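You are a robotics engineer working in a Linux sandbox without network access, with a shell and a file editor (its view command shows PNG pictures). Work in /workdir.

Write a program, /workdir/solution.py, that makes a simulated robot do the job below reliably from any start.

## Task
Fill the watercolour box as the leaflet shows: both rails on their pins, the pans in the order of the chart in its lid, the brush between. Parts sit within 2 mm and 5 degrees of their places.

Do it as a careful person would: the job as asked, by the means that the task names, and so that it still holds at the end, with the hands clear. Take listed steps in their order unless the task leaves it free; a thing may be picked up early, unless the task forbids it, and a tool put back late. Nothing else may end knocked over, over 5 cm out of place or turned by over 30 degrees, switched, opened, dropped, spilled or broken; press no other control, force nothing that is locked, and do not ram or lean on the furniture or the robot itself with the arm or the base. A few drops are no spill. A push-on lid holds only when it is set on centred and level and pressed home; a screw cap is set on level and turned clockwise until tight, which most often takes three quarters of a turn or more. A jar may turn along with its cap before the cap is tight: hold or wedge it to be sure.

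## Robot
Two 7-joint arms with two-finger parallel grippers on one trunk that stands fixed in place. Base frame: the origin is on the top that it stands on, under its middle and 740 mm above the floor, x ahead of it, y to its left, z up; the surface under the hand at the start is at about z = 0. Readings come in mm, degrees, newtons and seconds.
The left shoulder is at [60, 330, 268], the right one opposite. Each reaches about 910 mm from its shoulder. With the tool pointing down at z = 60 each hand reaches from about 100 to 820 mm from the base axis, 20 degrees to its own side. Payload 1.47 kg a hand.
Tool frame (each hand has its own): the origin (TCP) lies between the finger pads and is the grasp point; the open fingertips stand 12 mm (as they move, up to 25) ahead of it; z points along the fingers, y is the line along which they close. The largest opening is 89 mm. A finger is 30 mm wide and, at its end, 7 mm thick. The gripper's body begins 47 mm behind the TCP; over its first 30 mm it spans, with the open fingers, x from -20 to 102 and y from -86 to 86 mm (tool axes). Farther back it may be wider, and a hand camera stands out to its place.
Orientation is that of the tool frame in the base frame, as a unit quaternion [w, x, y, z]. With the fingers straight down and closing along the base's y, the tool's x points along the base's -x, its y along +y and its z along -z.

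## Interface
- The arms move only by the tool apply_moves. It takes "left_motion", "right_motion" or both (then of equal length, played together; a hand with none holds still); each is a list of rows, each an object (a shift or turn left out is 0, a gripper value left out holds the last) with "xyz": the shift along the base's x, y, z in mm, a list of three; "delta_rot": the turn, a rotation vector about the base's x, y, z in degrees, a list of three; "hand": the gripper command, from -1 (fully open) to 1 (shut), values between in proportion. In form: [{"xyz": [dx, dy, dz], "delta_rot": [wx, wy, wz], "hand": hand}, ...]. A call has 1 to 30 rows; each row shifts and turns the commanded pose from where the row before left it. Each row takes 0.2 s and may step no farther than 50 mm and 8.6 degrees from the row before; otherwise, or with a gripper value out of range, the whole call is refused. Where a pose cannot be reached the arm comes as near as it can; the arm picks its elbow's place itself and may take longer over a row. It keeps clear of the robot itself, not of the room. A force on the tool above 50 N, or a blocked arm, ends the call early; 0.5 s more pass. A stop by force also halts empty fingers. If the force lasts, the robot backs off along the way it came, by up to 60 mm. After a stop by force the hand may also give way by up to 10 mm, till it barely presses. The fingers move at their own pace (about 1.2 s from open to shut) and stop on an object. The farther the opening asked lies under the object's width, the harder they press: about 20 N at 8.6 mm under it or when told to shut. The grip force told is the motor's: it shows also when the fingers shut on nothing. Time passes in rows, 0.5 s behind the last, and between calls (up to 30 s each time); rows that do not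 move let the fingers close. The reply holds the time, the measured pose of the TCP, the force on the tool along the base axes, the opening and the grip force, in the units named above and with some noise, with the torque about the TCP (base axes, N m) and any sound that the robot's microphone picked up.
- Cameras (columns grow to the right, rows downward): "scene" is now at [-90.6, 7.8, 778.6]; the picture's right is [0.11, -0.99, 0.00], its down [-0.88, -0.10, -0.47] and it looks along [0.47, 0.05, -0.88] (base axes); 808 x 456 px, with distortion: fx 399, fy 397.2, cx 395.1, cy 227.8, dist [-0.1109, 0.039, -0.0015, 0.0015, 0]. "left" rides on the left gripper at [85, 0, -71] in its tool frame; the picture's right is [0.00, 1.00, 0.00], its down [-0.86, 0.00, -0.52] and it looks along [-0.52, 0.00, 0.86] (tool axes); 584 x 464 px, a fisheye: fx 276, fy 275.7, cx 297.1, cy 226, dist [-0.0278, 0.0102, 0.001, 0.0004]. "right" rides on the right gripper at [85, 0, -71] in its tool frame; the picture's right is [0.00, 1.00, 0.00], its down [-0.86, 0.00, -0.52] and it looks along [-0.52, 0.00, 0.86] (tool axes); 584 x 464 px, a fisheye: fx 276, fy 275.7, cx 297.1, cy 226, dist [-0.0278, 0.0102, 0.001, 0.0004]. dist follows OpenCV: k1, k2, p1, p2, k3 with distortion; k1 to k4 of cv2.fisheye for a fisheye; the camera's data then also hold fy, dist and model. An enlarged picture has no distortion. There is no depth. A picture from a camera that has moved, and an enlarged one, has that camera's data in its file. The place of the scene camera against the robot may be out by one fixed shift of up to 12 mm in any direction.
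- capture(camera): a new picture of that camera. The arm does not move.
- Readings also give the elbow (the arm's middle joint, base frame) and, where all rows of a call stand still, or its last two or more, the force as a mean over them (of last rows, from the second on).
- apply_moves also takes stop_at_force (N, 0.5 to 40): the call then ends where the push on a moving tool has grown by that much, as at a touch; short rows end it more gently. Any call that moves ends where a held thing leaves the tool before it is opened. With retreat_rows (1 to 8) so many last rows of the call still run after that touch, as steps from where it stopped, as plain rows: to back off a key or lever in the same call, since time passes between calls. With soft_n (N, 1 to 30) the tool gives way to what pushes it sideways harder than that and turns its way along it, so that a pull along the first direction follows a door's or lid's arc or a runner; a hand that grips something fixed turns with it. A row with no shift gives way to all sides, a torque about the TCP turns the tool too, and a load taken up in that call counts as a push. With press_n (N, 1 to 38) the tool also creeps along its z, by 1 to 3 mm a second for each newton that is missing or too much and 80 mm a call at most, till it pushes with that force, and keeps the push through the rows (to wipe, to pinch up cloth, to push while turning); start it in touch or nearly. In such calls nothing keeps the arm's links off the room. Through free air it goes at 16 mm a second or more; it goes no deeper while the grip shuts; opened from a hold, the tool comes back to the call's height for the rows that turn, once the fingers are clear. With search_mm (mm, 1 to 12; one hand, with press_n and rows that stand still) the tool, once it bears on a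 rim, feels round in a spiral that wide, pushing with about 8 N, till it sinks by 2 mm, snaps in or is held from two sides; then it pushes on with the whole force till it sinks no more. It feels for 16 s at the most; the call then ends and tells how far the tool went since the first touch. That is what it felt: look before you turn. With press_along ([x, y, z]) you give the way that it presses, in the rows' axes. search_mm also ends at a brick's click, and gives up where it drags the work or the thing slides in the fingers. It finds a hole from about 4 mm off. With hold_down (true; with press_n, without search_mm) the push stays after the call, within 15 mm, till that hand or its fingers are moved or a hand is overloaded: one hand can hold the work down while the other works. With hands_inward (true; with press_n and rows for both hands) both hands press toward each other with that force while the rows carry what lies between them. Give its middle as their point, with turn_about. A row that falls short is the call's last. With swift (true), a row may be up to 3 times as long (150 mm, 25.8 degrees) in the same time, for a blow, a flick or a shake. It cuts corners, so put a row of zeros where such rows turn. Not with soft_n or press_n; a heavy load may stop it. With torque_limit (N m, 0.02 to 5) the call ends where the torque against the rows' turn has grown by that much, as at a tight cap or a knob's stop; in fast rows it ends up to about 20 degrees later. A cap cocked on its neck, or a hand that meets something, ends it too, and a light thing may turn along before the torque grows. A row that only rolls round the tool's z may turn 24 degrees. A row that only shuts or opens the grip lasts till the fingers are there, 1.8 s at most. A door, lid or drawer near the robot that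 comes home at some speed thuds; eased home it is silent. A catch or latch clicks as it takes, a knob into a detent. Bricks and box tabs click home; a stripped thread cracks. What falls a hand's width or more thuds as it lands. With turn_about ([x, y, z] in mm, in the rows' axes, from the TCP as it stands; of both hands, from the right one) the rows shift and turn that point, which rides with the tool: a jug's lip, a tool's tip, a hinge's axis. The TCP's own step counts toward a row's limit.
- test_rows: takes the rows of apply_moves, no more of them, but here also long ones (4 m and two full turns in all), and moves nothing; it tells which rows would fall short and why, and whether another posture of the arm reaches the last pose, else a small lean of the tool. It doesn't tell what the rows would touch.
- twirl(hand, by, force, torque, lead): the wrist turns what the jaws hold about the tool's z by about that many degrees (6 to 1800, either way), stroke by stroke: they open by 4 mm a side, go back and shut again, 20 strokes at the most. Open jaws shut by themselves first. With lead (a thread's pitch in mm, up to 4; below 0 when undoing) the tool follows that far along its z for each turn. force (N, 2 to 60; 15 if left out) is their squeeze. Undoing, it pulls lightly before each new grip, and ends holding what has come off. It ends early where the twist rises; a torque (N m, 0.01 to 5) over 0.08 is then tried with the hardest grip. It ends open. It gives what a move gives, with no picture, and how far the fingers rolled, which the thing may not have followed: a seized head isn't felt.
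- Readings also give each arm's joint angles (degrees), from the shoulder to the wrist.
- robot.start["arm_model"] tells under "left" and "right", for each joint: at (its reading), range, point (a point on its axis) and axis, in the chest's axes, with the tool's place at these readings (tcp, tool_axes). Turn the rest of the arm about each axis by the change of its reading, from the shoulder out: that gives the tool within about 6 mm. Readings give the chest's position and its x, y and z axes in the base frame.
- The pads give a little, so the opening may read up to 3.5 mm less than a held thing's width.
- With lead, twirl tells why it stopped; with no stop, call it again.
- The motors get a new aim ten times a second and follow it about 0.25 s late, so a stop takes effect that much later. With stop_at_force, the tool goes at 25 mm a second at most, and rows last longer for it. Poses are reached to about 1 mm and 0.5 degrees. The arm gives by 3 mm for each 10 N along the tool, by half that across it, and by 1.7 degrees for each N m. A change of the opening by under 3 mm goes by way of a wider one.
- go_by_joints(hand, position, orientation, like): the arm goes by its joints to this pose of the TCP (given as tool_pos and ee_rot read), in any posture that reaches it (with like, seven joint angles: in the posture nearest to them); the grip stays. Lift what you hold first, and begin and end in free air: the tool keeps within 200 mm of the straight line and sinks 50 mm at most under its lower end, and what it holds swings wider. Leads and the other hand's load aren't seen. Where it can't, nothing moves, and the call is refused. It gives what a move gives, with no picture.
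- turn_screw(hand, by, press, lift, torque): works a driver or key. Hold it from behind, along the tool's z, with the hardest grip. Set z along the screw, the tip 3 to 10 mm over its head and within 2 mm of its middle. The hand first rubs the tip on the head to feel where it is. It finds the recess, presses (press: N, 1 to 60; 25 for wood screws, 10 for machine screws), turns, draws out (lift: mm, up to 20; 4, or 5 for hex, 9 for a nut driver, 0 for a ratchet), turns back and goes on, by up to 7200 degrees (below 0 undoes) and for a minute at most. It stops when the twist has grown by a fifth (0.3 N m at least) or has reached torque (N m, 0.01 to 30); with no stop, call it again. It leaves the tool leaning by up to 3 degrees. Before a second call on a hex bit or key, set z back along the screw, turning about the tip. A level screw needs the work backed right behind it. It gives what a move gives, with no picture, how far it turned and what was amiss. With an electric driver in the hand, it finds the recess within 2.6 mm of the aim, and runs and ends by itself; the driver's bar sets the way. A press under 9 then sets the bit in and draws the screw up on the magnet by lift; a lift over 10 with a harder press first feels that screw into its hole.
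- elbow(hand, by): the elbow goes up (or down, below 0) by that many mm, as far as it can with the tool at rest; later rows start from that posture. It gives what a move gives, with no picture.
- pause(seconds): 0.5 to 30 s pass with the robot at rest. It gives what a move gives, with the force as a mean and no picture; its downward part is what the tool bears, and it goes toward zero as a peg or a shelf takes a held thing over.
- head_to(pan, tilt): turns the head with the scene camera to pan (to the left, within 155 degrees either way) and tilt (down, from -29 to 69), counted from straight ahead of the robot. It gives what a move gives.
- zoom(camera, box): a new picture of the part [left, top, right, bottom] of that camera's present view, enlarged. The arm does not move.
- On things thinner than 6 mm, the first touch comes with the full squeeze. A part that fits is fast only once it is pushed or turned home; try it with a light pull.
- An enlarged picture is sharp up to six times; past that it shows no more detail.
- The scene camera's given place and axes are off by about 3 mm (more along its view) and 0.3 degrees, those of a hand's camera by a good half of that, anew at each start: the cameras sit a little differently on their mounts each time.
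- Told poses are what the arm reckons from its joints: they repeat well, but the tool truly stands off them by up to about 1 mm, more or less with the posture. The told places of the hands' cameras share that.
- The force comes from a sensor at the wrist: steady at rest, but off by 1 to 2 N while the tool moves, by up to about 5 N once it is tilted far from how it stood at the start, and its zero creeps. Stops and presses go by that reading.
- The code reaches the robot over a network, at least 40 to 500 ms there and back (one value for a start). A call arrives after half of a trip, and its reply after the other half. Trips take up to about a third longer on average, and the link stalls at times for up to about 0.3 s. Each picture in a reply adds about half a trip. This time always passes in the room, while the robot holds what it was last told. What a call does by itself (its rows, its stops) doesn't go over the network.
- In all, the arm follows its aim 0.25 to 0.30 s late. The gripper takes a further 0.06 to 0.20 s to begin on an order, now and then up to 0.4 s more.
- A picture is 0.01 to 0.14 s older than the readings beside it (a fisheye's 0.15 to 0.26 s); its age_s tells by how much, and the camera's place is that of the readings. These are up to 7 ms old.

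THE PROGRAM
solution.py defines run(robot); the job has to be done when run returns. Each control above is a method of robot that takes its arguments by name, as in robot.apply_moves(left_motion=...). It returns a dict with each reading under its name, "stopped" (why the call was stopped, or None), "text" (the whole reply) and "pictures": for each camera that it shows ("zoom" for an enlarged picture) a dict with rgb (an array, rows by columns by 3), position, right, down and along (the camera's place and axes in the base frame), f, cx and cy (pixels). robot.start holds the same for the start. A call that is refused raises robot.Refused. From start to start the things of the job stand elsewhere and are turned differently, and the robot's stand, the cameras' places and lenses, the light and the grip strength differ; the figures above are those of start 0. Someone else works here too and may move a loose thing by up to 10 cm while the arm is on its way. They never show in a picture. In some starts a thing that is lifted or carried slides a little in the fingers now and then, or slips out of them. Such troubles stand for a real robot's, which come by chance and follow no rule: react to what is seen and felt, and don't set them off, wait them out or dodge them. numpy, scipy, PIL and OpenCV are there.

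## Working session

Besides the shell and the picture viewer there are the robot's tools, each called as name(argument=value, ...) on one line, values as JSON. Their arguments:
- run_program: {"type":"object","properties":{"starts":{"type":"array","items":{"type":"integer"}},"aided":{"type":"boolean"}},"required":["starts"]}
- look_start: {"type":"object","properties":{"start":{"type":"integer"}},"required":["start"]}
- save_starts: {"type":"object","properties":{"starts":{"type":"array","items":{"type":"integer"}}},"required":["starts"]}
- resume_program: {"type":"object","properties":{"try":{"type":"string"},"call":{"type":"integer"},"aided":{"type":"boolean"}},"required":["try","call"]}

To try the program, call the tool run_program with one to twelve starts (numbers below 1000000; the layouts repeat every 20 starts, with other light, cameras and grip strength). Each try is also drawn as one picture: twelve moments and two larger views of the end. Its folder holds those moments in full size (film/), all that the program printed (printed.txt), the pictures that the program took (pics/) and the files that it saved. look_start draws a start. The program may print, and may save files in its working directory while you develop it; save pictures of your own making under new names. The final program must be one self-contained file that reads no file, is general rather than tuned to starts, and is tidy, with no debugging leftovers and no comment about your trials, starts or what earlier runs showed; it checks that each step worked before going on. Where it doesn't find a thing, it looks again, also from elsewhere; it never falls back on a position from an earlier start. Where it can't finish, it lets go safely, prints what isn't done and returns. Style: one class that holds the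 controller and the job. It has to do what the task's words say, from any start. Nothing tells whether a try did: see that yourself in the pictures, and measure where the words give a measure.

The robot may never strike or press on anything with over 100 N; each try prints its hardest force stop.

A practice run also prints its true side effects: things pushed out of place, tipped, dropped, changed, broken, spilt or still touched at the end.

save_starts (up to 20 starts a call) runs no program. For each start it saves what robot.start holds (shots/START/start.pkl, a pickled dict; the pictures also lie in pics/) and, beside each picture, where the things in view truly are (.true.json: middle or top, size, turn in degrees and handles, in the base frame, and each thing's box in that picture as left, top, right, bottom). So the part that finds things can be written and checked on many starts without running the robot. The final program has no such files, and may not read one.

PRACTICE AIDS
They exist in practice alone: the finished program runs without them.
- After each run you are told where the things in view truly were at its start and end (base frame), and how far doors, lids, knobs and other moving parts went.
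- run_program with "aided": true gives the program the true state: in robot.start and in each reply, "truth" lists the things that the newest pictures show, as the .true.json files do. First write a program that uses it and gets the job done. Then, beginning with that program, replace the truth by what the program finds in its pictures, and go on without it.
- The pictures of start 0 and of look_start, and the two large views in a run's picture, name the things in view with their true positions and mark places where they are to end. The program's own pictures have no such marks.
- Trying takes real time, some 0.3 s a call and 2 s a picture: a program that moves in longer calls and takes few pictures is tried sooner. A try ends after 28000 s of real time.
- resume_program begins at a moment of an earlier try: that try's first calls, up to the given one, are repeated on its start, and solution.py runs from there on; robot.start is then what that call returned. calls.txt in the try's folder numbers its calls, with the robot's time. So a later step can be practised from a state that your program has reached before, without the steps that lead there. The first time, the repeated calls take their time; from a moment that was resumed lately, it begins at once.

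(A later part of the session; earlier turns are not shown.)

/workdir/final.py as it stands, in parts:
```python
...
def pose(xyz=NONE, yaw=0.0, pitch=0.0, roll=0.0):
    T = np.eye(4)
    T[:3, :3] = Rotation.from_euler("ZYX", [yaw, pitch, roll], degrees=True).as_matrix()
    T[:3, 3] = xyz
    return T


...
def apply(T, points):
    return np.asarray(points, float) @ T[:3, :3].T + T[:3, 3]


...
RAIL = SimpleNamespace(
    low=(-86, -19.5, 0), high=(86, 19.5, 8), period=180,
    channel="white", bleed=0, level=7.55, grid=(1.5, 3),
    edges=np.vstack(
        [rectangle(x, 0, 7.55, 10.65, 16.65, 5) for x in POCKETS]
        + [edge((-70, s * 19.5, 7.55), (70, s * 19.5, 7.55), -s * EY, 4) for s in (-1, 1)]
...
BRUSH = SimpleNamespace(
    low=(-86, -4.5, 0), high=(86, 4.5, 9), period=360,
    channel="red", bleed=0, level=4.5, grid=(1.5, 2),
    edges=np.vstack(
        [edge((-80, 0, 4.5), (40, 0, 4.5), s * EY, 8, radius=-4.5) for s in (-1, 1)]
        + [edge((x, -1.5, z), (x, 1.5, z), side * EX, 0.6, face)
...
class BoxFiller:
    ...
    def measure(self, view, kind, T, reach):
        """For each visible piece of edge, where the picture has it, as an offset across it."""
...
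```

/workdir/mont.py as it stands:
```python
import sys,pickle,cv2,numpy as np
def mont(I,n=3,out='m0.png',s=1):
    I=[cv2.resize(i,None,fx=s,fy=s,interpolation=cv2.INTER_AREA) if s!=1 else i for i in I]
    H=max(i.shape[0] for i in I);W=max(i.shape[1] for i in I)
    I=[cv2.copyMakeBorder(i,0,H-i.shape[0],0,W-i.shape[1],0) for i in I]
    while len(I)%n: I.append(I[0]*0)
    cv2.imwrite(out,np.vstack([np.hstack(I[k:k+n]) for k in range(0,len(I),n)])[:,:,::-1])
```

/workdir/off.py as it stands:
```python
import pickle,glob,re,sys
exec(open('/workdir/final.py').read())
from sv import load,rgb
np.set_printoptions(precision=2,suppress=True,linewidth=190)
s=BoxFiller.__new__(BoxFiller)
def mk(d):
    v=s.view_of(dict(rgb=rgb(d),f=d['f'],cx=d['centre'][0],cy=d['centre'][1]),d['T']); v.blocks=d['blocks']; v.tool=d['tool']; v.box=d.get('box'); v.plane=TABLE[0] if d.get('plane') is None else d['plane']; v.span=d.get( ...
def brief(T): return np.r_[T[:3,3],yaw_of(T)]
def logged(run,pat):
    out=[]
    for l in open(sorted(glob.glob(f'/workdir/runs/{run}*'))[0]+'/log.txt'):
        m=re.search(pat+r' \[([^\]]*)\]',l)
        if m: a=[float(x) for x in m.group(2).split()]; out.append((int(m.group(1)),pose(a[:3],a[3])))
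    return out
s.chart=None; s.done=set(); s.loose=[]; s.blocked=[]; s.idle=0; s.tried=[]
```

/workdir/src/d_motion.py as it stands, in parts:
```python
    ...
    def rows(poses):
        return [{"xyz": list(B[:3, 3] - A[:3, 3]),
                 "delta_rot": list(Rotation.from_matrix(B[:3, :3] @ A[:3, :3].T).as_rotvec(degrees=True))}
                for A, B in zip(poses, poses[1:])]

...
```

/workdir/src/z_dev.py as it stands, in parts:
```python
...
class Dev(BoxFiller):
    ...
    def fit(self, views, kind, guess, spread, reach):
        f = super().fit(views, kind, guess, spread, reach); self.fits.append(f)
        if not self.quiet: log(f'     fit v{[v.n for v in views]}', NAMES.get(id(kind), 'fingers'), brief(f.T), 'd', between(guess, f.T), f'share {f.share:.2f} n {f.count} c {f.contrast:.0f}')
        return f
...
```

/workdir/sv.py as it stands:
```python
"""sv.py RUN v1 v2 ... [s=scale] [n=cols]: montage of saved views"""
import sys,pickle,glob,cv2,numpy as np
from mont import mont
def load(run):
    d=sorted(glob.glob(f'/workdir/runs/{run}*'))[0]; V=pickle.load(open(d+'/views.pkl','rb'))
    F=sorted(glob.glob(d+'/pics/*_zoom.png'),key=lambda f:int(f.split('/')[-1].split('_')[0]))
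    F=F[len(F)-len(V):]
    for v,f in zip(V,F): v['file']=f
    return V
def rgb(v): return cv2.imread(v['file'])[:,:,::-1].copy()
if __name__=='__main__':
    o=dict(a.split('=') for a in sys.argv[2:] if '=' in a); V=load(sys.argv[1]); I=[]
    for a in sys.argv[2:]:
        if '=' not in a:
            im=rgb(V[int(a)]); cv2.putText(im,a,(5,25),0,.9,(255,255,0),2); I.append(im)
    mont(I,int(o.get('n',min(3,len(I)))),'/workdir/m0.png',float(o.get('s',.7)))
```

```bash
cd /workdir; f() { grep -v "loose\|box v\|changes\|unreach" runs/033_start$1/log.txt | grep -B$3 -A$4 "$2" | sed 's/array//g; s/  */ /g; s/\[ /[/g' | cut -c1-190; echo ----; }; f 43 "rail 2 does not sit" 9 7; f 45 "brush does not sit" 9 28; grep "review\|examine" runs/033_start47/log.txt | tail -12 | sed 's/array//g; s/  */ /g' | cut -c1-160;  grep "review\|examine" runs/033_start43/log.txt | tail -8 | sed 's/array//g; s/  */ /g' | cut -c1-160
```

```text
 descend c94 left -0.32 [-0.02 -0.2 0.32 -0. -0.16 -0.39] F [0.1 0.1 0.1 0.1 0.1 0.2]
 grip 30.5 -> 38.9
 match v20 box [277.51 43.74 -0.41 -82.91] d [1.25 2.9 -0.41 0.32 0.22 -0.08] share 0.97 n 60
 fit v[20] rail [244.56 40.58 32.68 -82.89] d [0.32 -0. -0.33 -0.03 -0.43 -0.01] share 0.80 n 130 c 20
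 descend c106 left 3.22 [0. -0.06 -3.22 0.09 -0.08 -0.12] F [0.1 0.1 0.1 0.1 0.1 0.2]
 grip 42.5 -> 42.3
 match v21 box [277.15 43.65 -0.06 -82.97] d [0.04 -0.37 -0.06 0.08 0.21 -0.06] share 1.00 n 72
 fit v[21] rail [247.46 39.84 4.09 -82.87] d [0.14 0.57 0.09 0.21 -0.17 0.1 ] share 0.52 n 103 c 0
 sits False
 TROUBLE 109 rail 2 does not sit in its place
== done 1 last trouble call 109 t 234
 grip 40.0 -> 39.7
 match v26 box [277.03 43.72 0.34 -83.03] d [-0.08 -2.12 0.34 0.2 0.05 -0.21] share 1.00 n 126
 examine [249.68 39.77 0. -82.66] views [23, 24, 25] -> (([247.71, 40.11, 3.28, -82.91]), 1.2) [(0.69, 386), (0.69, 386), (0.65, 368)]
== done 2 last placed call 127 t 290
 plan pan 1 right final cost 26 w 32+10 3s u0 [320.19 269. 0. -95.9 ] tilt 0.0 grip [653. 67. 31. 18. -0. 0.] goal [300. 106. 7. -83.] 0.0 [497. 61. 38. 36. -0. 0.]
 grip 42.0 -> 42.3
----
 descend c605 left 0.49 [0.05 0.29 -0.49 0. 0. 0.18] F [0.2 0.3 0.3 0.1 0.1 0.1]
 grip 0.5 -> 9.1
 match v97 box [247.61 23.79 0.02 -88.38] d [0.67 -0.65 0.02 0.2 0.05 0.11] share 1.00 n 84
 fit v[97] brush [248.13 24.4 32.27 -88.4 ] d [0.27 0.07 0.31 -0.01 -0.31 -0.09] share 0.89 n 25 c 25
 descend c617 left 1.56 [0.26 -0.58 -1.56 -0. 0.16 -0.16] F [0.6 0.3 0.2 0.3 0.3 0.4]
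 grip 12.5 -> 11.9
 match v98 box [247.66 23.72 -0.05 -88.38] d [0.08 0.04 -0.05 0.15 0.01 -0. ] share 0.99 n 94
 fit v[98] brush [248.24 23.7 12.03 -88.54] d [0.03 0.59 0.03 -0. -0.04 -0.16] share 0.60 n 24 c 0
 sits False
 TROUBLE 620 brush does not sit in its place
== done 14 last trouble call 620 t 1085
 grip 40.0 -> 39.9
 match v103 box [247.54 24.39 0.02 -88.46] d [-0.67 0.35 0.02 0.22 -0.11 0.04] share 0.98 n 118
 examine [247.5 24.5 12. -88. ] views [100, 101, 102] -> None [(0.67, 77), (0.67, 77), (0.67, 77)]
 plan brush right final cost 12 w 9+13 0s u3 [282.04 -484.13 12.66 -112. ] tilt 0.0 grip [270. -35. 39. 103. -0. 0.] goal [248. 24. 12. -88.] 0.0 [401. 62. 38. 29. -0. 0.]
 grip 22.0 -> 22.0
 match v108 brush FAILED [282.04 -484.13 12.66 -112. ] [(0.16, 7), (0.24, 11), (0.11, 5), (0.16, 7)]
 TROUBLE 655 a thing is no longer where it was seen
== done 14 last trouble call 655 t 1167
 grip 40.0 -> 39.9
 examine [282.04 -484.13 12.66 -112. ] views [110, 111, 112] -> None [(0.37, 39), (0.37, 39), (0.36, 38)]
 grip 40.0 -> 39.9
 match v116 box [247.59 24.35 -0. -88.62] d [0.03 -0.47 -0. 0.25 0.16 -0.13] share 0.98 n 120
 examine [247.5 24.5 12. -88. ] views [113, 114, 115] -> (([248.15, 24.47, 10.86, -88.54]), 0.3) [(0.8, 102), (0.8, 102), (0.8, 102)]
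== done 15 last placed call 683 t 1219
 review share 1.00 off 1.13 colour margin 0.34
----
 examine [248. 85.5 16. -0. ] views [71, 72, 73] -> (([246.19, 84.96, 6.78, 83.48]), 0.3) [(0.96, 179), (0.96, 179), (0.96, 179)]
 review share 1.00 off 1.90 colour margin 0.34
 review share 0.62 off 1.88 colour margin 0.34
 examine [245. 63. 16. -0.] views [82, 83, 84] -> (([243.28, 62.02, 6.87, -96. ]), 0.3) [(0.91, 171), (0.91, 171), (0.91, 171)]
 review share 1.00 off 1.15 colour margin 0.35
 review share 0.62 off 2.10 colour margin 0.36
 examine [237.5 40.5 16. -0. ] views [96, 97, 98] -> (([240.94, 39.23, 7.45, 83.82]), 0.1) [(0.89, 169), (0.89, 169), (0.89, 169)]
 review share 1.00 off 1.14 colour margin 0.36
 review share 0.62 off 2.03 colour margin 0.35
 examine [237.5 16.5 16. -0. ] views [107, 108, 109] -> (([238.5 , 15.71, 7.2 , 83.63]), 0.1) [(0.87, 164), (0.87, 164), (0.86, 163)]
 review share 1.00 off 1.14 colour margin 0.35
 review share 1.00 off 1.98 colour margin 0.35
 review share 1.00 off 0.91 colour margin 0.39
 review share 0.62 off 2.19 colour margin 0.39
 examine [245. 52.5 16. -0. ] views [90, 91, 92] -> (([245.2 , 52.44, 7.19, 97.34]), 0.2) [(0.89, 175), (0.89, 175), (0.89, 175)]
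 review share 1.00 off 1.06 colour margin 0.39
 review share 1.00 off 1.14 colour margin 0.37
 review share 1.00 off 2.39 colour margin 0.38
 review share 1.00 off 1.03 colour margin 0.35
 review share 1.00 off 0.97 colour margin 0.33
```

```bash
cd /workdir; cat > ov.py <<'E'
from off import *
from mont import mont
def overlay(v,kind,T,reach=.6):
    im=v.rgb.astype(np.uint8).copy(); rows=s.measure(v,kind,T,reach)
    q=apply(inv(v.T),rows[:,:3]); u=q[:,:2]/q[:,2:]*v.f+v.centre
    for p,r in zip(u,rows): cv2.circle(im,tuple(int(x) for x in p),2,(0,255,0) if r[7]>0 and abs(r[6])<2*np.hypot(.12,.5*r[8]) else (255,0,0) if r[7]==0 else (255,160,0),-1)
    return im
if __name__=='__main__':
    I=[]
    V=load('033_start43'); T=pose((247.46,39.84,4.09),-82.87)
    for n in (21,23,24):
        v=mk(V[n]); f=s.fit([v],RAIL,T,(2,2,.2,1,1,2),2.5); I.append(overlay(v,RAIL,f.T)); print(f.share)
    V=load('033_start45'); T=pose((248.24,23.7,12),-88.54)
    for n in (98,100):
        v=mk(V[n]); f=s.fit([v],BRUSH,T,(2,2,.2,.3,.3,2),2.5); I.append(overlay(v,BRUSH,f.T)); print(f.share)
    I.append(rgb(V[108]))
    mont(I,3,'m0.png',.75)
E
python3 ov.py
```

```text
0.52
0.755
0.5705128205128205
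0.6
0.7111111111111111
```

View /workdir/m0.png

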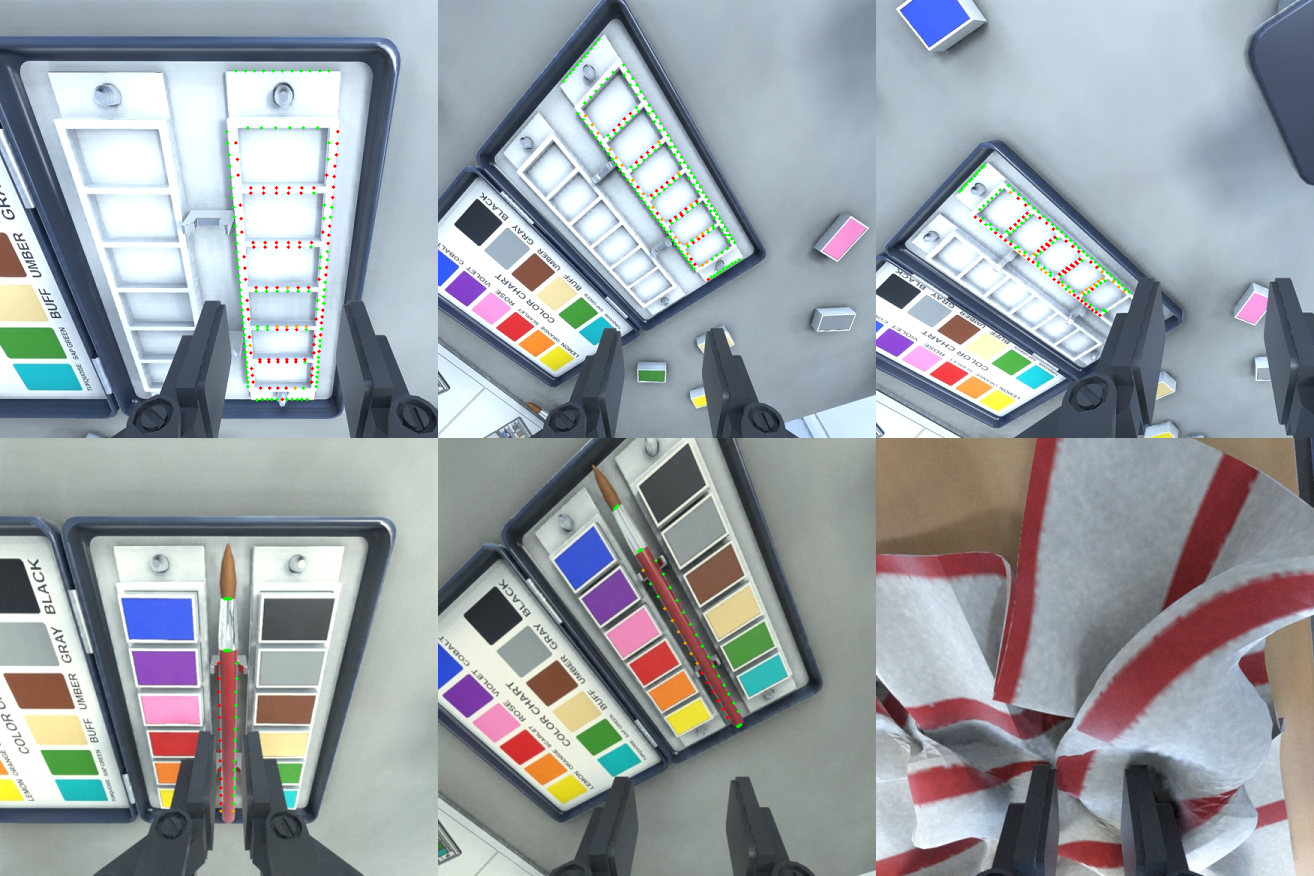

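```bash
cd /workdir; ls; wc -l src/*; cat mk.sh; cat src/a_head.py src/b_init.py
```

```text
__pycache__
base.py
br.py
cal1.py
cal2.py
cal3.py
cal4.py
cal5.py
cal6.py
cal7.py
cb.py
cbr.py
ch.pkl
ch.py
ch2.py
chk.py
col.pkl
col.py
ctl.py
cz.py
exp.py
exp2.py
exp3.py
exp4.py
final.py
final_te.py
fing.pkl
fix0.pkl
leaf.py
lg.sh
m0.png
m1.png
m2.png
mk.sh
mont.py
off.py
ov.py
pics
pl.py
runs
shots
solution.py
src
src_v1
src_v2
st.py
start0
sv.py
t14.py
t2.py
t4.py
t9.py
t_survey.py
tab.py
tall.py
tb.py
te.py
te2.out
te2.py
tr.py
tri.py
ts.pkl
ts.py
ts2.py
tum.pkl
tum.py
tum2.py
tum3.pkl
tum3.py
vis.py
  202 src/a_head.py
   28 src/b_init.py
  182 src/c_vision.py
  133 src/d_motion.py
  297 src/e_find.py
  308 src/f_job.py
    4 src/g_run.py
   25 src/x_drop.py
   16 src/x_near.py
   21 src/x_reach.py
   23 src/x_reach2.py
    4 src/x_res.py
   33 src/x_views.py
  106 src/z_dev.py
 1382 total
#!/bin/sh
cd /workdir/src
cat a_head.py b_init.py c_vision.py d_motion.py e_find.py f_job.py g_run.py > ../final.py
if [ "$1" = final ]; then cp ../final.py ../solution.py; else cat ../final.py z_dev.py $1 > ../solution.py; fi
python3 -m py_compile ../solution.py && wc -l ../final.py
"""Fills the watercolour box: two rails, twelve pans in the order of the chart, then the brush.

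Lengths are in mm, angles in degrees, poses are 4 x 4 matrices. A part's frame lies in the middle
of its underside. The box's x runs along the rails, its y toward the lid. A block is a pose with
the low and the high corner of a cuboid in it. A grip is the tool's pose in a part's frame, a
grasp the part's pose in the tool's frame.
"""
from itertools import chain, product
from types import SimpleNamespace

import cv2
import numpy as np
from numpy.linalg import inv, norm
from scipy.ndimage import gaussian_filter, gaussian_filter1d, maximum_filter
from scipy.optimize import linear_sum_assignment
from scipy.spatial.transform import Rotation

EX, EY, EZ = np.eye(3)
NONE = np.zeros(3)


def pose(xyz=NONE, yaw=0.0, pitch=0.0, roll=0.0):
    T = np.eye(4)
    T[:3, :3] = Rotation.from_euler("ZYX", [yaw, pitch, roll], degrees=True).as_matrix()
    T[:3, 3] = xyz
    return T


def twist(v):
    """The pose of a shift and a rotation vector."""
    T = pose(v[:3])
    T[:3, :3] = Rotation.from_rotvec(v[3:], degrees=True).as_matrix()
    return T


def between(A, B):
    """The shift and the rotation vector that lead from pose A to pose B, in A's axes."""
    T = inv(A) @ B
    return np.r_[T[:3, 3], Rotation.from_matrix(T[:3, :3]).as_rotvec(degrees=True)]


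def apply(T, points):
    return np.asarray(points, float) @ T[:3, :3].T + T[:3, 3]


def unit(v):
    return v / (norm(v, axis=-1, keepdims=True) + 1e-12)


def wrap(angle):
    return (angle + 180) % 360 - 180


def yaw_of(T):
    return np.degrees(np.arctan2(-T[0, 1], T[1, 1]))


def apart(A, B):
    """The distance of two poses as seen from above."""
    return norm((A - B)[:2, 3])


def raised(T, height):
    return pose(height * EZ) @ T


def flat(T, height=0.0):
    """A pose laid level at a height."""
    return pose((*T[:2, 3], height), yaw_of(T))


def corners(T, low, high):
    return apply(T, list(product(*zip(low, high))))


def block(kind, T, margin=0.0):
    return T, np.subtract(kind.low, (margin, margin, 0)), np.add(kind.high, (margin, margin, 0))


def lowest(kind, T):
    return corners(*block(kind, T))[:, 2].min()


def aloft(kind, T):
    """A part's pose, raised to the height at which it is carried."""
    return raised(T, kind.carry - lowest(kind, T))


def gap(points, blocks):
    """The least distance of a set of points, or of each of many, from blocks; below 0 inside."""
    least = np.inf
    for T, low, high in blocks:
        q = apply(inv(T), points)
        out = np.maximum(low - q, q - high)
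        least = np.minimum(least, np.min(norm(np.maximum(out, 0), axis=-1) + np.minimum(out.max(-1), 0), -1))
    return least


def altered(thing, **changes):
    return SimpleNamespace(**{**vars(thing), **changes})


def edge(a, b, bright, step, face=NONE, radius=0.0, either=False):
    """Pieces of a straight edge: middle, half length, brighter side, side it shows from, radius.

    With either, bright and face are the two faces that meet there, and either may be brighter.
    """
    a, b = np.array(a, float), np.array(b, float)
    n = max(1, round(norm(b - a) / step))
    return np.array([np.r_[a + (k + 0.5) / n * (b - a), (b - a) / (2 * n), bright, face, radius, either]
                     for k in range(n)])


def rectangle(x, y, z, a, b, step):
    """The edges of a level rectangle that is darker than its border."""
    return np.vstack([piece for s in (-1, 1) for piece in (
        edge((x + s * a, y - b + 2, z), (x + s * a, y + b - 2, z), s * EX, step),
        edge((x - a + 2, y + s * b, z), (x + a - 2, y + s * b, z), s * EY, step))])


def fingertip(opening):
    """How far the fingertips stand ahead of the tool's origin."""
    return np.sqrt(58 ** 2 - (opening / 2 - 8) ** 2) - 32.55


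DOWN = pose(pitch=180)
MOUNT = pose((85, 0, -71), pitch=-31) @ pose(yaw=90)
WRIST = (0, 0, -247)
QUARTER_TURNS = [twist(np.r_[NONE, v]) for v in Rotation.create_group("O").as_rotvec(degrees=True)]
# How far the tool may lean as it takes a part, and by how much it then tips it.
LEANS = [(lean, 0) for lean in (0, 20, -20, 32, -30, 45, 60)] + [(-30, 75), (45, -75)]
TRAVEL = 150
TABLE = (pose((315, 35, 0)), (-265, -365, -20), (265, 365, 0))
LEAFLET = (pose((520, 50, 0), pitch=30), (0, -260, 0), (200, 260, 330))

ROWS = (30.5, -30.5)
POCKETS = (np.arange(6) - 2.5) * 23.4
POCKET_GRIP = 48.9
SWATCHES = [((k - 2.5) * 27.5, y, 4.0) for y in (173, 109) for k in range(6)]
# The box's floor, front wall, hinge, lid rim, side walls, brush cradles and pins.
FITTINGS = sorted({((s * x - a, y - b, 0), (s * x + a, y + b, top)) for s in (-1, 1) for x, y, a, b, top in (
    (0, 69, 95, 136, 4), (0, -65, 95, 2, 20), (0, 68, 95, 5, 15), (0, 203, 95, 2, 15), (93, 136, 2, 69, 15),
    (93, 0, 2, 67, 20), (34, 0, 2, 9, 20), (79, ROWS[0], 3, 3, 15), (79, ROWS[1], 3, 3, 15))})

# Each kind of thing has its bounds, its turn of symmetry and its edges, with the picture channel
# that shows them, how far a coarse picture shifts them, and the height and grid (mm, degrees) of
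# the search for them. A part also has the least distance to another of its kind, the fingertips'
# height in its usual grip, the least area (mm2) that a pad must cover, the fingers' play on the way
# in and their slack on letting go, its carrying height, the heights by which it is lowered into
# its place, and how far off that it may be measured.
BOX = SimpleNamespace(
    low=(-95, -67, 0), high=(95, 205, 20), channel="white", bleed=0, level=4.0, grid=(2.0, 3),
    edges=np.vstack(
        [rectangle(*at, 11.75, 16.75, 12) for at in SWATCHES]
        + [edge(s * half * out - span * along + 4 * EZ, s * half * out + span * along + 4 * EZ,
                -s * out, 7, face=unit(-5 * s * out + EZ))
           for s in (-1, 1) for out, along, half, span in ((EX, EY, 89, 54), (EY, EX, 61, 82))]
        + [edge(s * half * out - span * along + 18.5 * EZ, s * half * out + span * along + 18.5 * EZ,
                -s * out, 7, face=unit(5 * s * out - EZ), radius=1.5)
           for s in (-1, 1) for out, along, half, span in ((EX, EY, 93.5, 49), (EY, EX, 65.5, 77))]))
RAIL = SimpleNamespace(
    low=(-86, -19.5, 0), high=(86, 19.5, 8), period=180,
    channel="white", bleed=0, level=7.55, grid=(1.5, 3),
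    edges=np.vstack(
        [rectangle(x, 0, 7.55, 10.65, 16.65, 5) for x in POCKETS]
        + [edge((-70, s * 19.5, 7.55), (70, s * 19.5, 7.55), -s * EY, 4) for s in (-1, 1)]
        + [edge((s * 86, -17, 3), (s * 86, 17, 3), -s * EX, 3) for s in (-1, 1)]),
    spacing=30, tips=3.5, area=70, play=13, slack=3.5, carry=32, heights=(18, 14, 11, 9, 7, 5, 3), tolerance=1.9)
PAN = SimpleNamespace(
    low=(-10, -16, 0), high=(10, 16, 13), period=180,
    channel="white", bleed=0.75, level=13.0, grid=(1.0, 6),
    edges=rectangle(0, 0, 13, 8.95, 14.95, 2.5),
    spacing=13, tips=6.5, area=35, play=10, slack=5, carry=32, heights=(16, 12, 9, 7.5, 6, 4, 2, 0.7), tolerance=1.9)
BRUSH = SimpleNamespace(
    low=(-86, -4.5, 0), high=(86, 4.5, 9), period=360,
    channel="red", bleed=0, level=4.5, grid=(1.5, 2),
    edges=np.vstack(
        [edge((-80, 0, 4.5), (40, 0, 4.5), s * EY, 8, radius=-4.5) for s in (-1, 1)]
        + [edge((x, -1.5, z), (x, 1.5, z), side * EX, 0.6, face)
           for x, z, side, face in ((-86, 6.8, 1, unit(EZ - 1.5 * EX)), (44, 8.9, -1, NONE), (66, 7.9, 1, NONE))]),
    spacing=200, tips=1.0, area=185, play=13, slack=3.5, carry=32, heights=(16, 12, 9, 7, 5, 3, 1.5), tolerance=1.4)
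# A pan that has fallen may show any side: its rim, its walls, or the bevel round its underside.
FALLEN = altered(PAN, bleed=0, carry=42, edges=np.vstack(
    [edge((half - inset) * out + z * EZ - (span - inset) * along,
          (half - inset) * out + z * EZ + (span - inset) * along, one, 3.5, other, either=inset != 1.05)
     for s in (-1, 1) for out, along, half, span in ((s * EX, EY, 10, 15), (s * EY, EX, 16, 9))
     for bevel in [unit(2.1 * out - 1.3 * EZ)]
     for inset, z, one, other in ((1.05, 13, out, EZ), (0, 13, EZ, out), (0, 2.1, out, bevel), (1.3, 0, bevel, -EZ))]
    + [edge((10 * a, 16 * b, 2.6), (10 * a, 16 * b, 12.5), a * EX, 3.5, b * EY, either=True)
       for a in (-1, 1) for b in (-1, 1)]))

# The leaflet's steps: each part's place in the box, and how far along the box's x from its middle
# it is gripped, so that the fingers clear the pan before it and the brush's cradles.
STEPS = (
    [SimpleNamespace(name=f"rail {j + 1}", kind=RAIL, place=pose((0, y, 4)), offset=0, row=j)
     for j, y in enumerate(ROWS)]
    + [SimpleNamespace(name=f"pan {6 * j + k + 1}", kind=PAN, place=pose((POCKETS[k], y, 7)), offset=offset,
                       row=j, swatch=6 * j + k)
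       for j, y in enumerate(ROWS) for k, offset in enumerate((0, 19.5, 5, 3.5, 17.5, 5))]
    + [SimpleNamespace(name="brush", kind=BRUSH, place=pose((0, 0, 12)), offset=0)])


class BoxFiller:
    """Controls both arms and does the job. A stage that fails raises RuntimeError."""

    def __init__(self, robot):
        self.robot = robot
        self.troubles = (RuntimeError, ValueError, LookupError, cv2.error, robot.Refused)
        self.hands = [
            SimpleNamespace(name=name, side=side, shoulder=np.array([60, 330 * side]), mount=MOUNT,
                            lens=robot.start["pictures"][name], load=None, parked=False, calibrated=False,
                            park=pose(at, yaw) @ DOWN)
            for name, side, at, yaw in (("left", 1, (485, 444, 280), -135), ("right", -1, (478, -367, 280), -155))]
        self.head = None        # the head camera's data
        self.shift = NONE       # what the head camera's place is off by, against the hands' cameras
        self.box = None         # the box's pose
        self.chart = None       # the twelve colours in the lid
        self.loose = []         # kind and pose of each part on the table
        self.first = None       # the head's view at the start
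        self.before = None      # the head's view before the present part was touched
        self.focus = pose()     # where the present part was last known to be
        self.blocked = []       # blocks where the fingers met something unseen
        self.done = set()       # the names of the parts that sit in their places
        self.examined = set()   # those of them that were found there by a close look from three sides
        self.idle = 0           # the tries since the job last got further; they vary the views and grips
        self.tried = []         # the hand and the tool's pose of each grip among those tries
        self.note(robot.start)
        for hand in self.hands:
            hand.aim = hand.T
```

```bash
cd /workdir; cat src/c_vision.py src/d_motion.py
```

```text
    # ---------------------------------------------------------------- measuring in pictures

    @staticmethod
    def view_of(picture, place):
        """A picture without distortion, with its camera's pose and the channels for edges."""
        rgb = picture["rgb"].astype(np.float32)
        pixels = rgb[::4, ::4].reshape(-1, 3)
        pale = pixels[(np.ptp(pixels, axis=1) < 0.3 * pixels.max(1)) & (pixels.max(1) > 70)]
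        grey = np.median(pale, 0) if len(pale) > 200 else np.full(3, 128, np.float32)
        smooth = cv2.GaussianBlur(rgb * grey.mean() / grey, (0, 0), 0.6)
        return SimpleNamespace(
            T=place, f=picture["f"], centre=np.array([picture["cx"], picture["cy"]]), blocks=[],
            rgb=rgb, grey=grey, white=smooth.min(2) - 0.5 * np.ptp(smooth, axis=2),
            red=smooth[..., 0] - smooth[..., 1:].max(2))

    @staticmethod
    def sample(view, image, points):
        """The values of a view's image at points of the room, and whether they lie in it."""
        q = apply(inv(view.T), points.reshape(len(points), -1, 3))
        u = (q[..., :2] / np.maximum(q[..., 2:], 1e-3) * view.f + view.centre).astype(np.float32)
        inside = ((u > 1) & (u < np.array(image.shape[1::-1]) - 2)).all(-1)
        values = cv2.remap(image, u[..., 0], u[..., 1], cv2.INTER_LINEAR, borderMode=cv2.BORDER_REPLICATE)
        shape = points.shape[:-1]
        return values.reshape(shape + image.shape[2:]), inside.reshape(shape)

    @staticmethod
    def hidden(view, points):
        """Which points lie behind one of the view's blocks."""
        behind = np.zeros(len(points), bool)
        for T, low, high in view.blocks:
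            eye = apply(inv(T), view.T[:3, 3])
            rays = apply(inv(T), points) - eye + 1e-9
            a, b = (np.array(low) - eye) / rays, (np.array(high) - eye) / rays
            near, far = np.minimum(a, b).max(1), np.maximum(a, b).min(1)
            behind |= (near < far) & (near < 1) & (far > 0)
        return behind

    @staticmethod
    def facing(kind, eye):
        """The pieces of a kind's edges that face an eye, given in the part's frame."""
        rays, faces = unit(eye - kind.edges[:, :3]), kind.edges[:, 9:12]
        shown = (np.sum(rays * faces, 1) > 0.06) | ~faces.any(1)
        return kind.edges[shown | (kind.edges[:, 13] * np.sum(rays * kind.edges[:, 6:9], 1) > 0.06)]

    def search(self, view, kind, plane, span, turn, count):
        """The best matches of a kind's edges within span and turn of a pose, in its plane."""
        cell, step = kind.grid
        pieces = kind.edges[np.abs(kind.edges[:, 2] - kind.level) < 6]
        middles = pieces[:, :3] + pieces[:, 6:9] * (pieces[:, 12:13] - kind.bleed * cell)
        spots = np.vstack([middles + s * pieces[:, 3:6] for s in (-0.67, 0, 0.67)])
        sides = np.tile(pieces[:, 6:9], (3, 1))
        size = int(norm(spots[:, :2], axis=1).max() / cell) + 2
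        nx, ny = (np.array(span) / cell).astype(int)
        x, y = np.meshgrid(np.arange(-nx - size, nx + size + 1), np.arange(-ny - size, ny + size + 1))
        grid = apply(plane, np.stack([x * cell, y * cell, np.full(x.shape, kind.level)], -1))
        pixel = norm(plane[:3, 3] - view.T[:3, 3]) / view.f
        soft = cv2.GaussianBlur(getattr(view, kind.channel), (0, 0), 0.4 * cell / pixel)
        image, inside = self.sample(view, soft, grid)
        slope = np.dstack(np.gradient(cv2.GaussianBlur(image, (0, 0), 0.7))[::-1])
        slope *= inside[..., None] / (norm(slope, axis=2, keepdims=True) + 8)
        best, yaws = -np.inf, 0
        for yaw in np.arange(-turn, turn + 0.1, step):
            at = np.round(apply(pose(yaw=yaw), spots)[:, :2] / cell).astype(int) + size
            stencil = np.zeros((2 * size + 1, 2 * size + 1, 2), np.float32)
            np.add.at(stencil, (at[:, 1], at[:, 0]), apply(pose(yaw=yaw), sides)[:, :2] / len(at))
            score = cv2.matchTemplate(slope, stencil, cv2.TM_CCORR)
            best, yaws = np.maximum(best, score), np.where(score > best, yaw, yaws)
        j, i = np.nonzero(best == maximum_filter(best, 9))
        return [plane @ pose(((i[k] - nx) * cell, (j[k] - ny) * cell, 0), yaws[j[k], i[k]])
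                for k in np.argsort(-best[j, i])[:count]]

    def search_fallen(self, views, spot, known):
        """The best matches of a pan near a spot, lying on a face or anyhow, and apart from known blocks.

        Each view is flattened onto one level plane, whose points are taken as complex numbers.
        A direction is squared, so that it does not matter which side of an edge is brighter.
        """
        reach, size, middle = 36, 26, np.r_[spot[:2, 3], 20]
        x, y = np.meshgrid(*[np.arange(-reach - size, reach + size + 1)] * 2)
        grid = middle + np.dstack([x, y, 0 * x])
        shifts = np.array(list(product(range(-22, 23), range(-22, 23), range(-14, 17, 2))))
        shifts = shifts[gap(middle + shifts[:, None], known + [TABLE]) > 4.5]
        free = np.ones(x.shape)
        for T, low, high in known:
            if T[2, 3] + high[2] > 18:
                free *= np.abs(gap(grid[:, :, None], [(T, low, np.add(high, 50 * EZ))]) + 0.5) > 1.5
        sights = []
        for view in views:
            image, inside = self.sample(view, cv2.GaussianBlur(view.white, (0, 0), 2), grid)
            slope = np.tensordot((1j, 1), np.gradient(image), 1)
            lines = gaussian_filter(free * inside * slope ** 2 / (np.abs(slope) ** 2 + 9), 0.8)
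            eye = view.T[:3, 3] - middle
            onto = np.array([1, 1j, -(eye[0] + 1j * eye[1]) / eye[2]])
            cells = np.clip(np.round([shifts @ onto.imag, shifts @ onto.real]) + reach, 0, 2 * reach).astype(int)
            sights.append((view, np.dstack([lines.real, lines.imag]).astype(np.float32), onto, tuple(cells)))

        def best(turn):
            T = pose(middle) @ turn @ pose(-6.5 * EZ)
            score = np.where(lowest(FALLEN, T) + shifts[:, 2] > -4, 0.0, -np.inf)
            for view, lines, onto, cells in sights:
                pieces = self.facing(FALLEN, apply(inv(T), view.T[:3, 3]))
                at, half = np.round((apply(T, pieces[:, :3]) - middle) @ onto), pieces[:, 3:6] @ T[:3, :3].T @ onto
                stencil = np.zeros((2 * size + 1, 2 * size + 1), np.complex64)
                np.add.at(stencil, (at.imag.astype(int) + size, at.real.astype(int) + size),
                          -half ** 2 / (np.abs(half) + 1e-6))
                score += cv2.matchTemplate(lines, np.dstack([stencil.real, stencil.imag]), cv2.TM_CCORR)[cells]
            return score.max(), pose(shifts[score.argmax()]) @ T

        families = [([pose(yaw=yaw) @ rest for yaw in range(0, 360, 7)], 3)
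                    for rest in (pose(), pose(roll=180), pose(pitch=90), pose(roll=90))]
        families.append(([pose(NONE, 137.5 * k, np.degrees(np.arccos(1 - k / 89.5))) @ pose(yaw=spin)
                          for k, spin in product(range(180), range(0, 180, 15))], 36))
        return [T @ flip for turns, count in families
                for _, T in sorted(map(best, turns), key=lambda pair: -pair[0])[:count]
                for flip in (pose(), pose(13 * EZ, roll=180))]

    def measure(self, view, kind, T, reach):
        """For each visible piece of edge, where the picture has it, as an offset across it."""
        eye, turn = view.T[:3, 3], T[:3, :3].T
        pieces = self.facing(kind, apply(inv(T), eye))
        points, half = apply(T, pieces[:, :3]), pieces[:, 3:6] @ turn
        normals = unit(np.cross(half, points - eye))
        side = np.sum(normals * (pieces[:, 6:9] @ turn), 1) + 2 * pieces[:, 13]
        normals *= np.sign(side)[:, None]
        pixel = np.median(norm(points - eye, axis=1)) / view.f
        points += normals * (pieces[:, 12:13] - kind.bleed * max(0, pixel - 0.25))
        reach, blur = max(reach, 1.5 * pixel), max(0.12, 0.6 * pixel)
        step = max(blur / 2, reach / 25)
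        across = np.arange(-int((reach + 3 * blur) / step) - 2, int((reach + 3 * blur) / step) + 3) * step
        values, inside = self.sample(view, getattr(view, kind.channel), points[:, None, None]
                                     + np.linspace(-0.85, 0.85, 7)[:, None, None] * half[:, None, None]
                                     + across[:, None] * normals[:, None, None])
        visible = ((np.abs(side) > 0.1) & inside.all((1, 2))
                   & ~self.hidden(view, points - half) & ~self.hidden(view, points + half))
        slope = gaussian_filter1d(values.mean(1), max(blur / step, 0.8), order=1, mode="nearest")
        slope = np.where(pieces[:, 13:], np.abs(slope), slope) * 2.5 * np.hypot(blur, pixel) / step
        middle = slope[:, 1:-1]
        peaks = (middle >= slope[:, :-2]) & (middle > slope[:, 2:]) & (np.abs(across[1:-1]) <= reach)
        i = np.where(peaks, middle * (1 - 0.5 * (across[1:-1] / reach) ** 2), -1e9).argmax(1) + 1
        a, b, c = (slope[np.arange(len(i)), i + k] for k in (-1, 0, 1))
        strength = np.where(peaks.any(1) & (b > 5), b, 0)
        offset = np.where(strength > 0, across[i] + step / 2 * (a - c) / np.minimum(a - 2 * b + c, -1e-9), 0)
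        return np.c_[points, normals, offset, strength, np.full(len(i), pixel)][visible]

    def fit(self, views, kind, guess, spread, reach):
        """The pose near a guess that lays a kind's edges on those of the pictures.

        spread tells how far each shift and turn may stray. share is the part of the visible
        edges that was met, count their number, merit the product of both, and contrast their
        usual step in brightness.
        """
        T, prior = guess, np.diag(1 / np.array(spread, float) ** 2)
        for reach in np.geomspace(reach, 0.4, 4):
            rows = np.vstack([self.measure(view, kind, T, reach) for view in views])
            if len(rows) < 8:
                return SimpleNamespace(T=guess, share=0.0, count=0, merit=0.0, contrast=0.0)
            points, normals = apply(inv(T), rows[:, :3]), rows[:, 3:6] @ T[:3, :3]
            offset, strength, pixel = rows[:, 6:].T
            J = np.hstack([normals, np.radians(np.cross(points, normals))])
            noise = np.hypot(0.12, 0.5 * pixel)
            change, strayed = np.zeros(6), between(guess, T)
            for scale in np.geomspace(max(reach, 2 * noise.mean()), max(reach / 4, noise.mean()), 6):
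                weight = np.minimum(strength / 15, 1) / noise ** 2 / (1 + ((offset - J @ change) / scale) ** 2) ** 2
                change = np.linalg.solve(J.T @ (J * weight[:, None]) + prior,
                                         J.T @ (weight * offset) - prior @ strayed)
            T = T @ twist(change)
        met = (strength > 0) & (np.abs(offset - J @ change) < 2 * noise)
        return SimpleNamespace(T=T, share=met.mean(), count=int(met.sum()), merit=met.sum() * met.mean(),
                               contrast=np.percentile(strength * met, 25))

    def reconcile(self, views, kind, T, spread):
        """A fit made anew after shifting each view a little toward it, as the arm's places are not exact."""
        shifts = [(T - self.fit([view], kind, T, (0.4, 0.4, 0.4, 0.01, 0.01, 0.01), 1).T)[:3, 3] for view in views]
        return self.fit([altered(view, T=pose(shift) @ view.T) for view, shift in zip(views, shifts)],
                        kind, T, spread, 1)

    def colour(self, view, T):
        """The colour of a patch at a pose, against the table's grey."""
        x, y = np.meshgrid(np.linspace(-5, 5, 7), np.linspace(-10, 10, 11))
        patch, _ = self.sample(view, view.rgb, apply(T, np.stack([x, y, 0 * x], -1)))
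        return np.median(patch, (0, 1)) / view.grey

    # ---------------------------------------------------------------- moving the arms

    def note(self, reply):
        """Keeps the readings of a reply."""
        for hand in self.hands:
            hand.T = pose(reply[hand.name + "_tool_pos"])
            hand.T[:3, :3] = Rotation.from_quat(np.roll(reply[hand.name + "_ee_rot"], -1)).as_matrix()
            hand.opening = reply[hand.name + "_opening"]
            hand.turn = hand.side * reply[hand.name + "_joint angles"][6]
        return reply

    @staticmethod
    def polar(hand, T):
        """The wrist's distance and bearing from the shoulder; the tool's height, turn, lean and roll."""
        x, y = apply(T, WRIST)[:2] - hand.shoulder
        bearing = np.degrees(np.arctan2(y, x))
        yaw, lean, roll = Rotation.from_matrix((T @ DOWN)[:3, :3]).as_euler("ZYX", degrees=True)
        return np.array([np.hypot(x, y), bearing, T[2, 3], wrap(yaw - bearing + 180), lean, roll])

    def arc(self, hand, start, goal, count, turn=None):
        """So many poses from start to goal, round the shoulder and within the last joint's range."""
        a, b = self.polar(hand, start), self.polar(hand, goal)
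        if turn is not None:
            a[3] = turn + wrap(a[3] - turn)
        poses = []
        for radius, bearing, z, turn, lean, roll in np.linspace(a, b, count + 1):
            T = pose(z * EZ, turn + bearing - 180, lean, roll) @ DOWN
            T[:2, 3] = hand.shoulder + apply(pose(yaw=bearing), radius * EX)[:2] - apply(T, WRIST)[:2]
            poses.append(T)
        return poses

    @staticmethod
    def rows(poses):
        return [{"xyz": list(B[:3, 3] - A[:3, 3]),
                 "delta_rot": list(Rotation.from_matrix(B[:3, :3] @ A[:3, :3].T).as_rotvec(degrees=True))}
                for A, B in zip(poses, poses[1:])]

    def move(self, hand, goal, step=45, guard=None, exact=True):
        """Moves a hand to a pose, at most step a row; unless exact, as near to it as it gets.

        Returns the force on the tool at rest there, or None if it grew by guard on the way.
        """
        hand.parked = False
        coarse = self.rows(self.arc(hand, hand.aim, goal, 10, hand.turn))
        count = int(10 * max(max(norm(row["xyz"]) / step, norm(row["delta_rot"]) / 8) for row in coarse)) + 1
        rows = self.rows(self.arc(hand, hand.aim, goal, count, hand.turn)) + [{"xyz": [0, 0, 0]}] * 2
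        options = {"stop_at_force": guard} if guard else {}
        for end in range((len(rows) - 1) % 30 + 1, len(rows) + 1, 30):
            options[hand.name + "_motion"] = rows[max(0, end - 30):end]
            reply = self.note(self.robot.apply_moves(**options))
            hand.aim, stopped = hand.T, reply["stopped"]
            self.check_hold(hand, stopped)
            if stopped and guard:
                return None
            if stopped:
                raise RuntimeError(stopped)
        if np.abs(between(goal, hand.T)).max() < 6:
            hand.aim = goal
        elif exact:
            raise RuntimeError(f"the {hand.name} arm fell short")
        return np.array(reply.get(hand.name + "_mean force", reply[hand.name + "_ft_force"]))

    def check_hold(self, hand, stopped=None):
        """Keeps track of a hand's load, and makes sure that it is still between the fingers."""
        if hand.load:
            self.focus = hand.T @ hand.load.grasp
            if "left the tool" in (stopped or "") or not -4 < hand.opening - hand.load.width < 2:
                width, hand.load = hand.load.width, None
                self.grip(hand, max(hand.opening, width) + 3)
                raise RuntimeError("the part is not in the fingers")

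    def rise(self, hand):
        """Takes a hand up to travelling height: first backward if it leans, and off the trunk if need be."""
        if hand.aim[2, 3] < 90 and hand.aim[2, 2] > -0.98:
            self.move(hand, hand.aim @ pose(-30 * EZ), step=15, exact=False)
        for ahead in (0, 60):
            if hand.aim[2, 3] < TRAVEL - 10:
                self.move(hand, pose((ahead, 0, TRAVEL - hand.aim[2, 3])) @ hand.aim, exact=False)

    def descend(self, hand, goal, heights):
        """Comes down to a pose by stages, trimming away what the arm stays off its aim.

        It ends where something bears on the tool, and returns the height that is left.
        """
        trim, rest = NONE, None
        for height in heights:
            stage = goal @ pose(-height * EZ)
            force = self.move(hand, pose(trim) @ stage, guard=8)
            rest = force if rest is None else rest
            if force is None or norm(force - rest) > 2.5:
                break
            trim = trim + 0.3 * (stage - hand.T)[:3, 3]
        return -between(goal, hand.T)[2]

    def grip(self, hand, opening):
        if abs(hand.opening - opening) > 1.5:
            self.note(self.robot.apply_moves(**{hand.name + "_motion": [{"hand": max(-1, 1 - opening / 44.5)}]}))

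    def park(self):
        """Takes the arms out of the head camera's view, with their elbows up."""
        for hand in self.hands:
            if not hand.parked:
                self.rise(hand)
                self.move(hand, hand.park, exact=False)
                _, bearing, _, turn, _, _ = self.polar(hand, hand.park)
                self.note(self.robot.go_by_joints(
                    hand=hand.name, position=list(hand.park[:3, 3]),
                    orientation=list(np.roll(Rotation.from_matrix(hand.park[:3, :3]).as_quat(), 1)),
                    like=[-hand.side * bearing, -8, 0, 117, 0, 71, hand.side * turn]))
                hand.aim, hand.parked = hand.park, True

    def reaches(self, hand, route):
        """Whether the arm, from where it is, can follow a route of poses."""
        poses = [hand.aim]
        for goal in route:
            poses += self.arc(hand, poses[-1], goal, 30 // len(route))[1:]
        return "every row is in reach" in self.robot.test_rows(**{hand.name + "_motion": self.rows(poses)})["text"]

    def strain(self, hand, poses, points):
        """The cost of how near poses bring an arm to its limits, the trunk and the other arm.

        It also counts how near they bring some points on the tool to the leaflet.
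        """
        radius, _, _, turn, _, _ = np.transpose([self.polar(hand, T) for T in poses])
        if radius.min() < 214 or radius.max() > 715 or np.abs(turn).max() > 168:
            return np.inf
        tools, wrists = (np.array([apply(T, at)[:2] for T in poses]) for at in (NONE, WRIST))
        other, leaning = hand.shoulder * (1, -1), norm(tools - wrists, axis=1) > 60
        crowding = np.r_[230 - norm(tools - other, axis=1), leaning * (310 - norm(wrists - other, axis=1)),
                         leaning * 2 * (110 - wrists[:, 0]), 0].max()
        return (np.abs(radius - 440).max() / 15 + max(0, 230 - radius.min()) + max(0, np.abs(turn).max() - 130) / 2
                + crowding + 40 * np.exp(-gap(np.vstack([apply(T, points) for T in poses]), [LEAFLET]) / 12))
```

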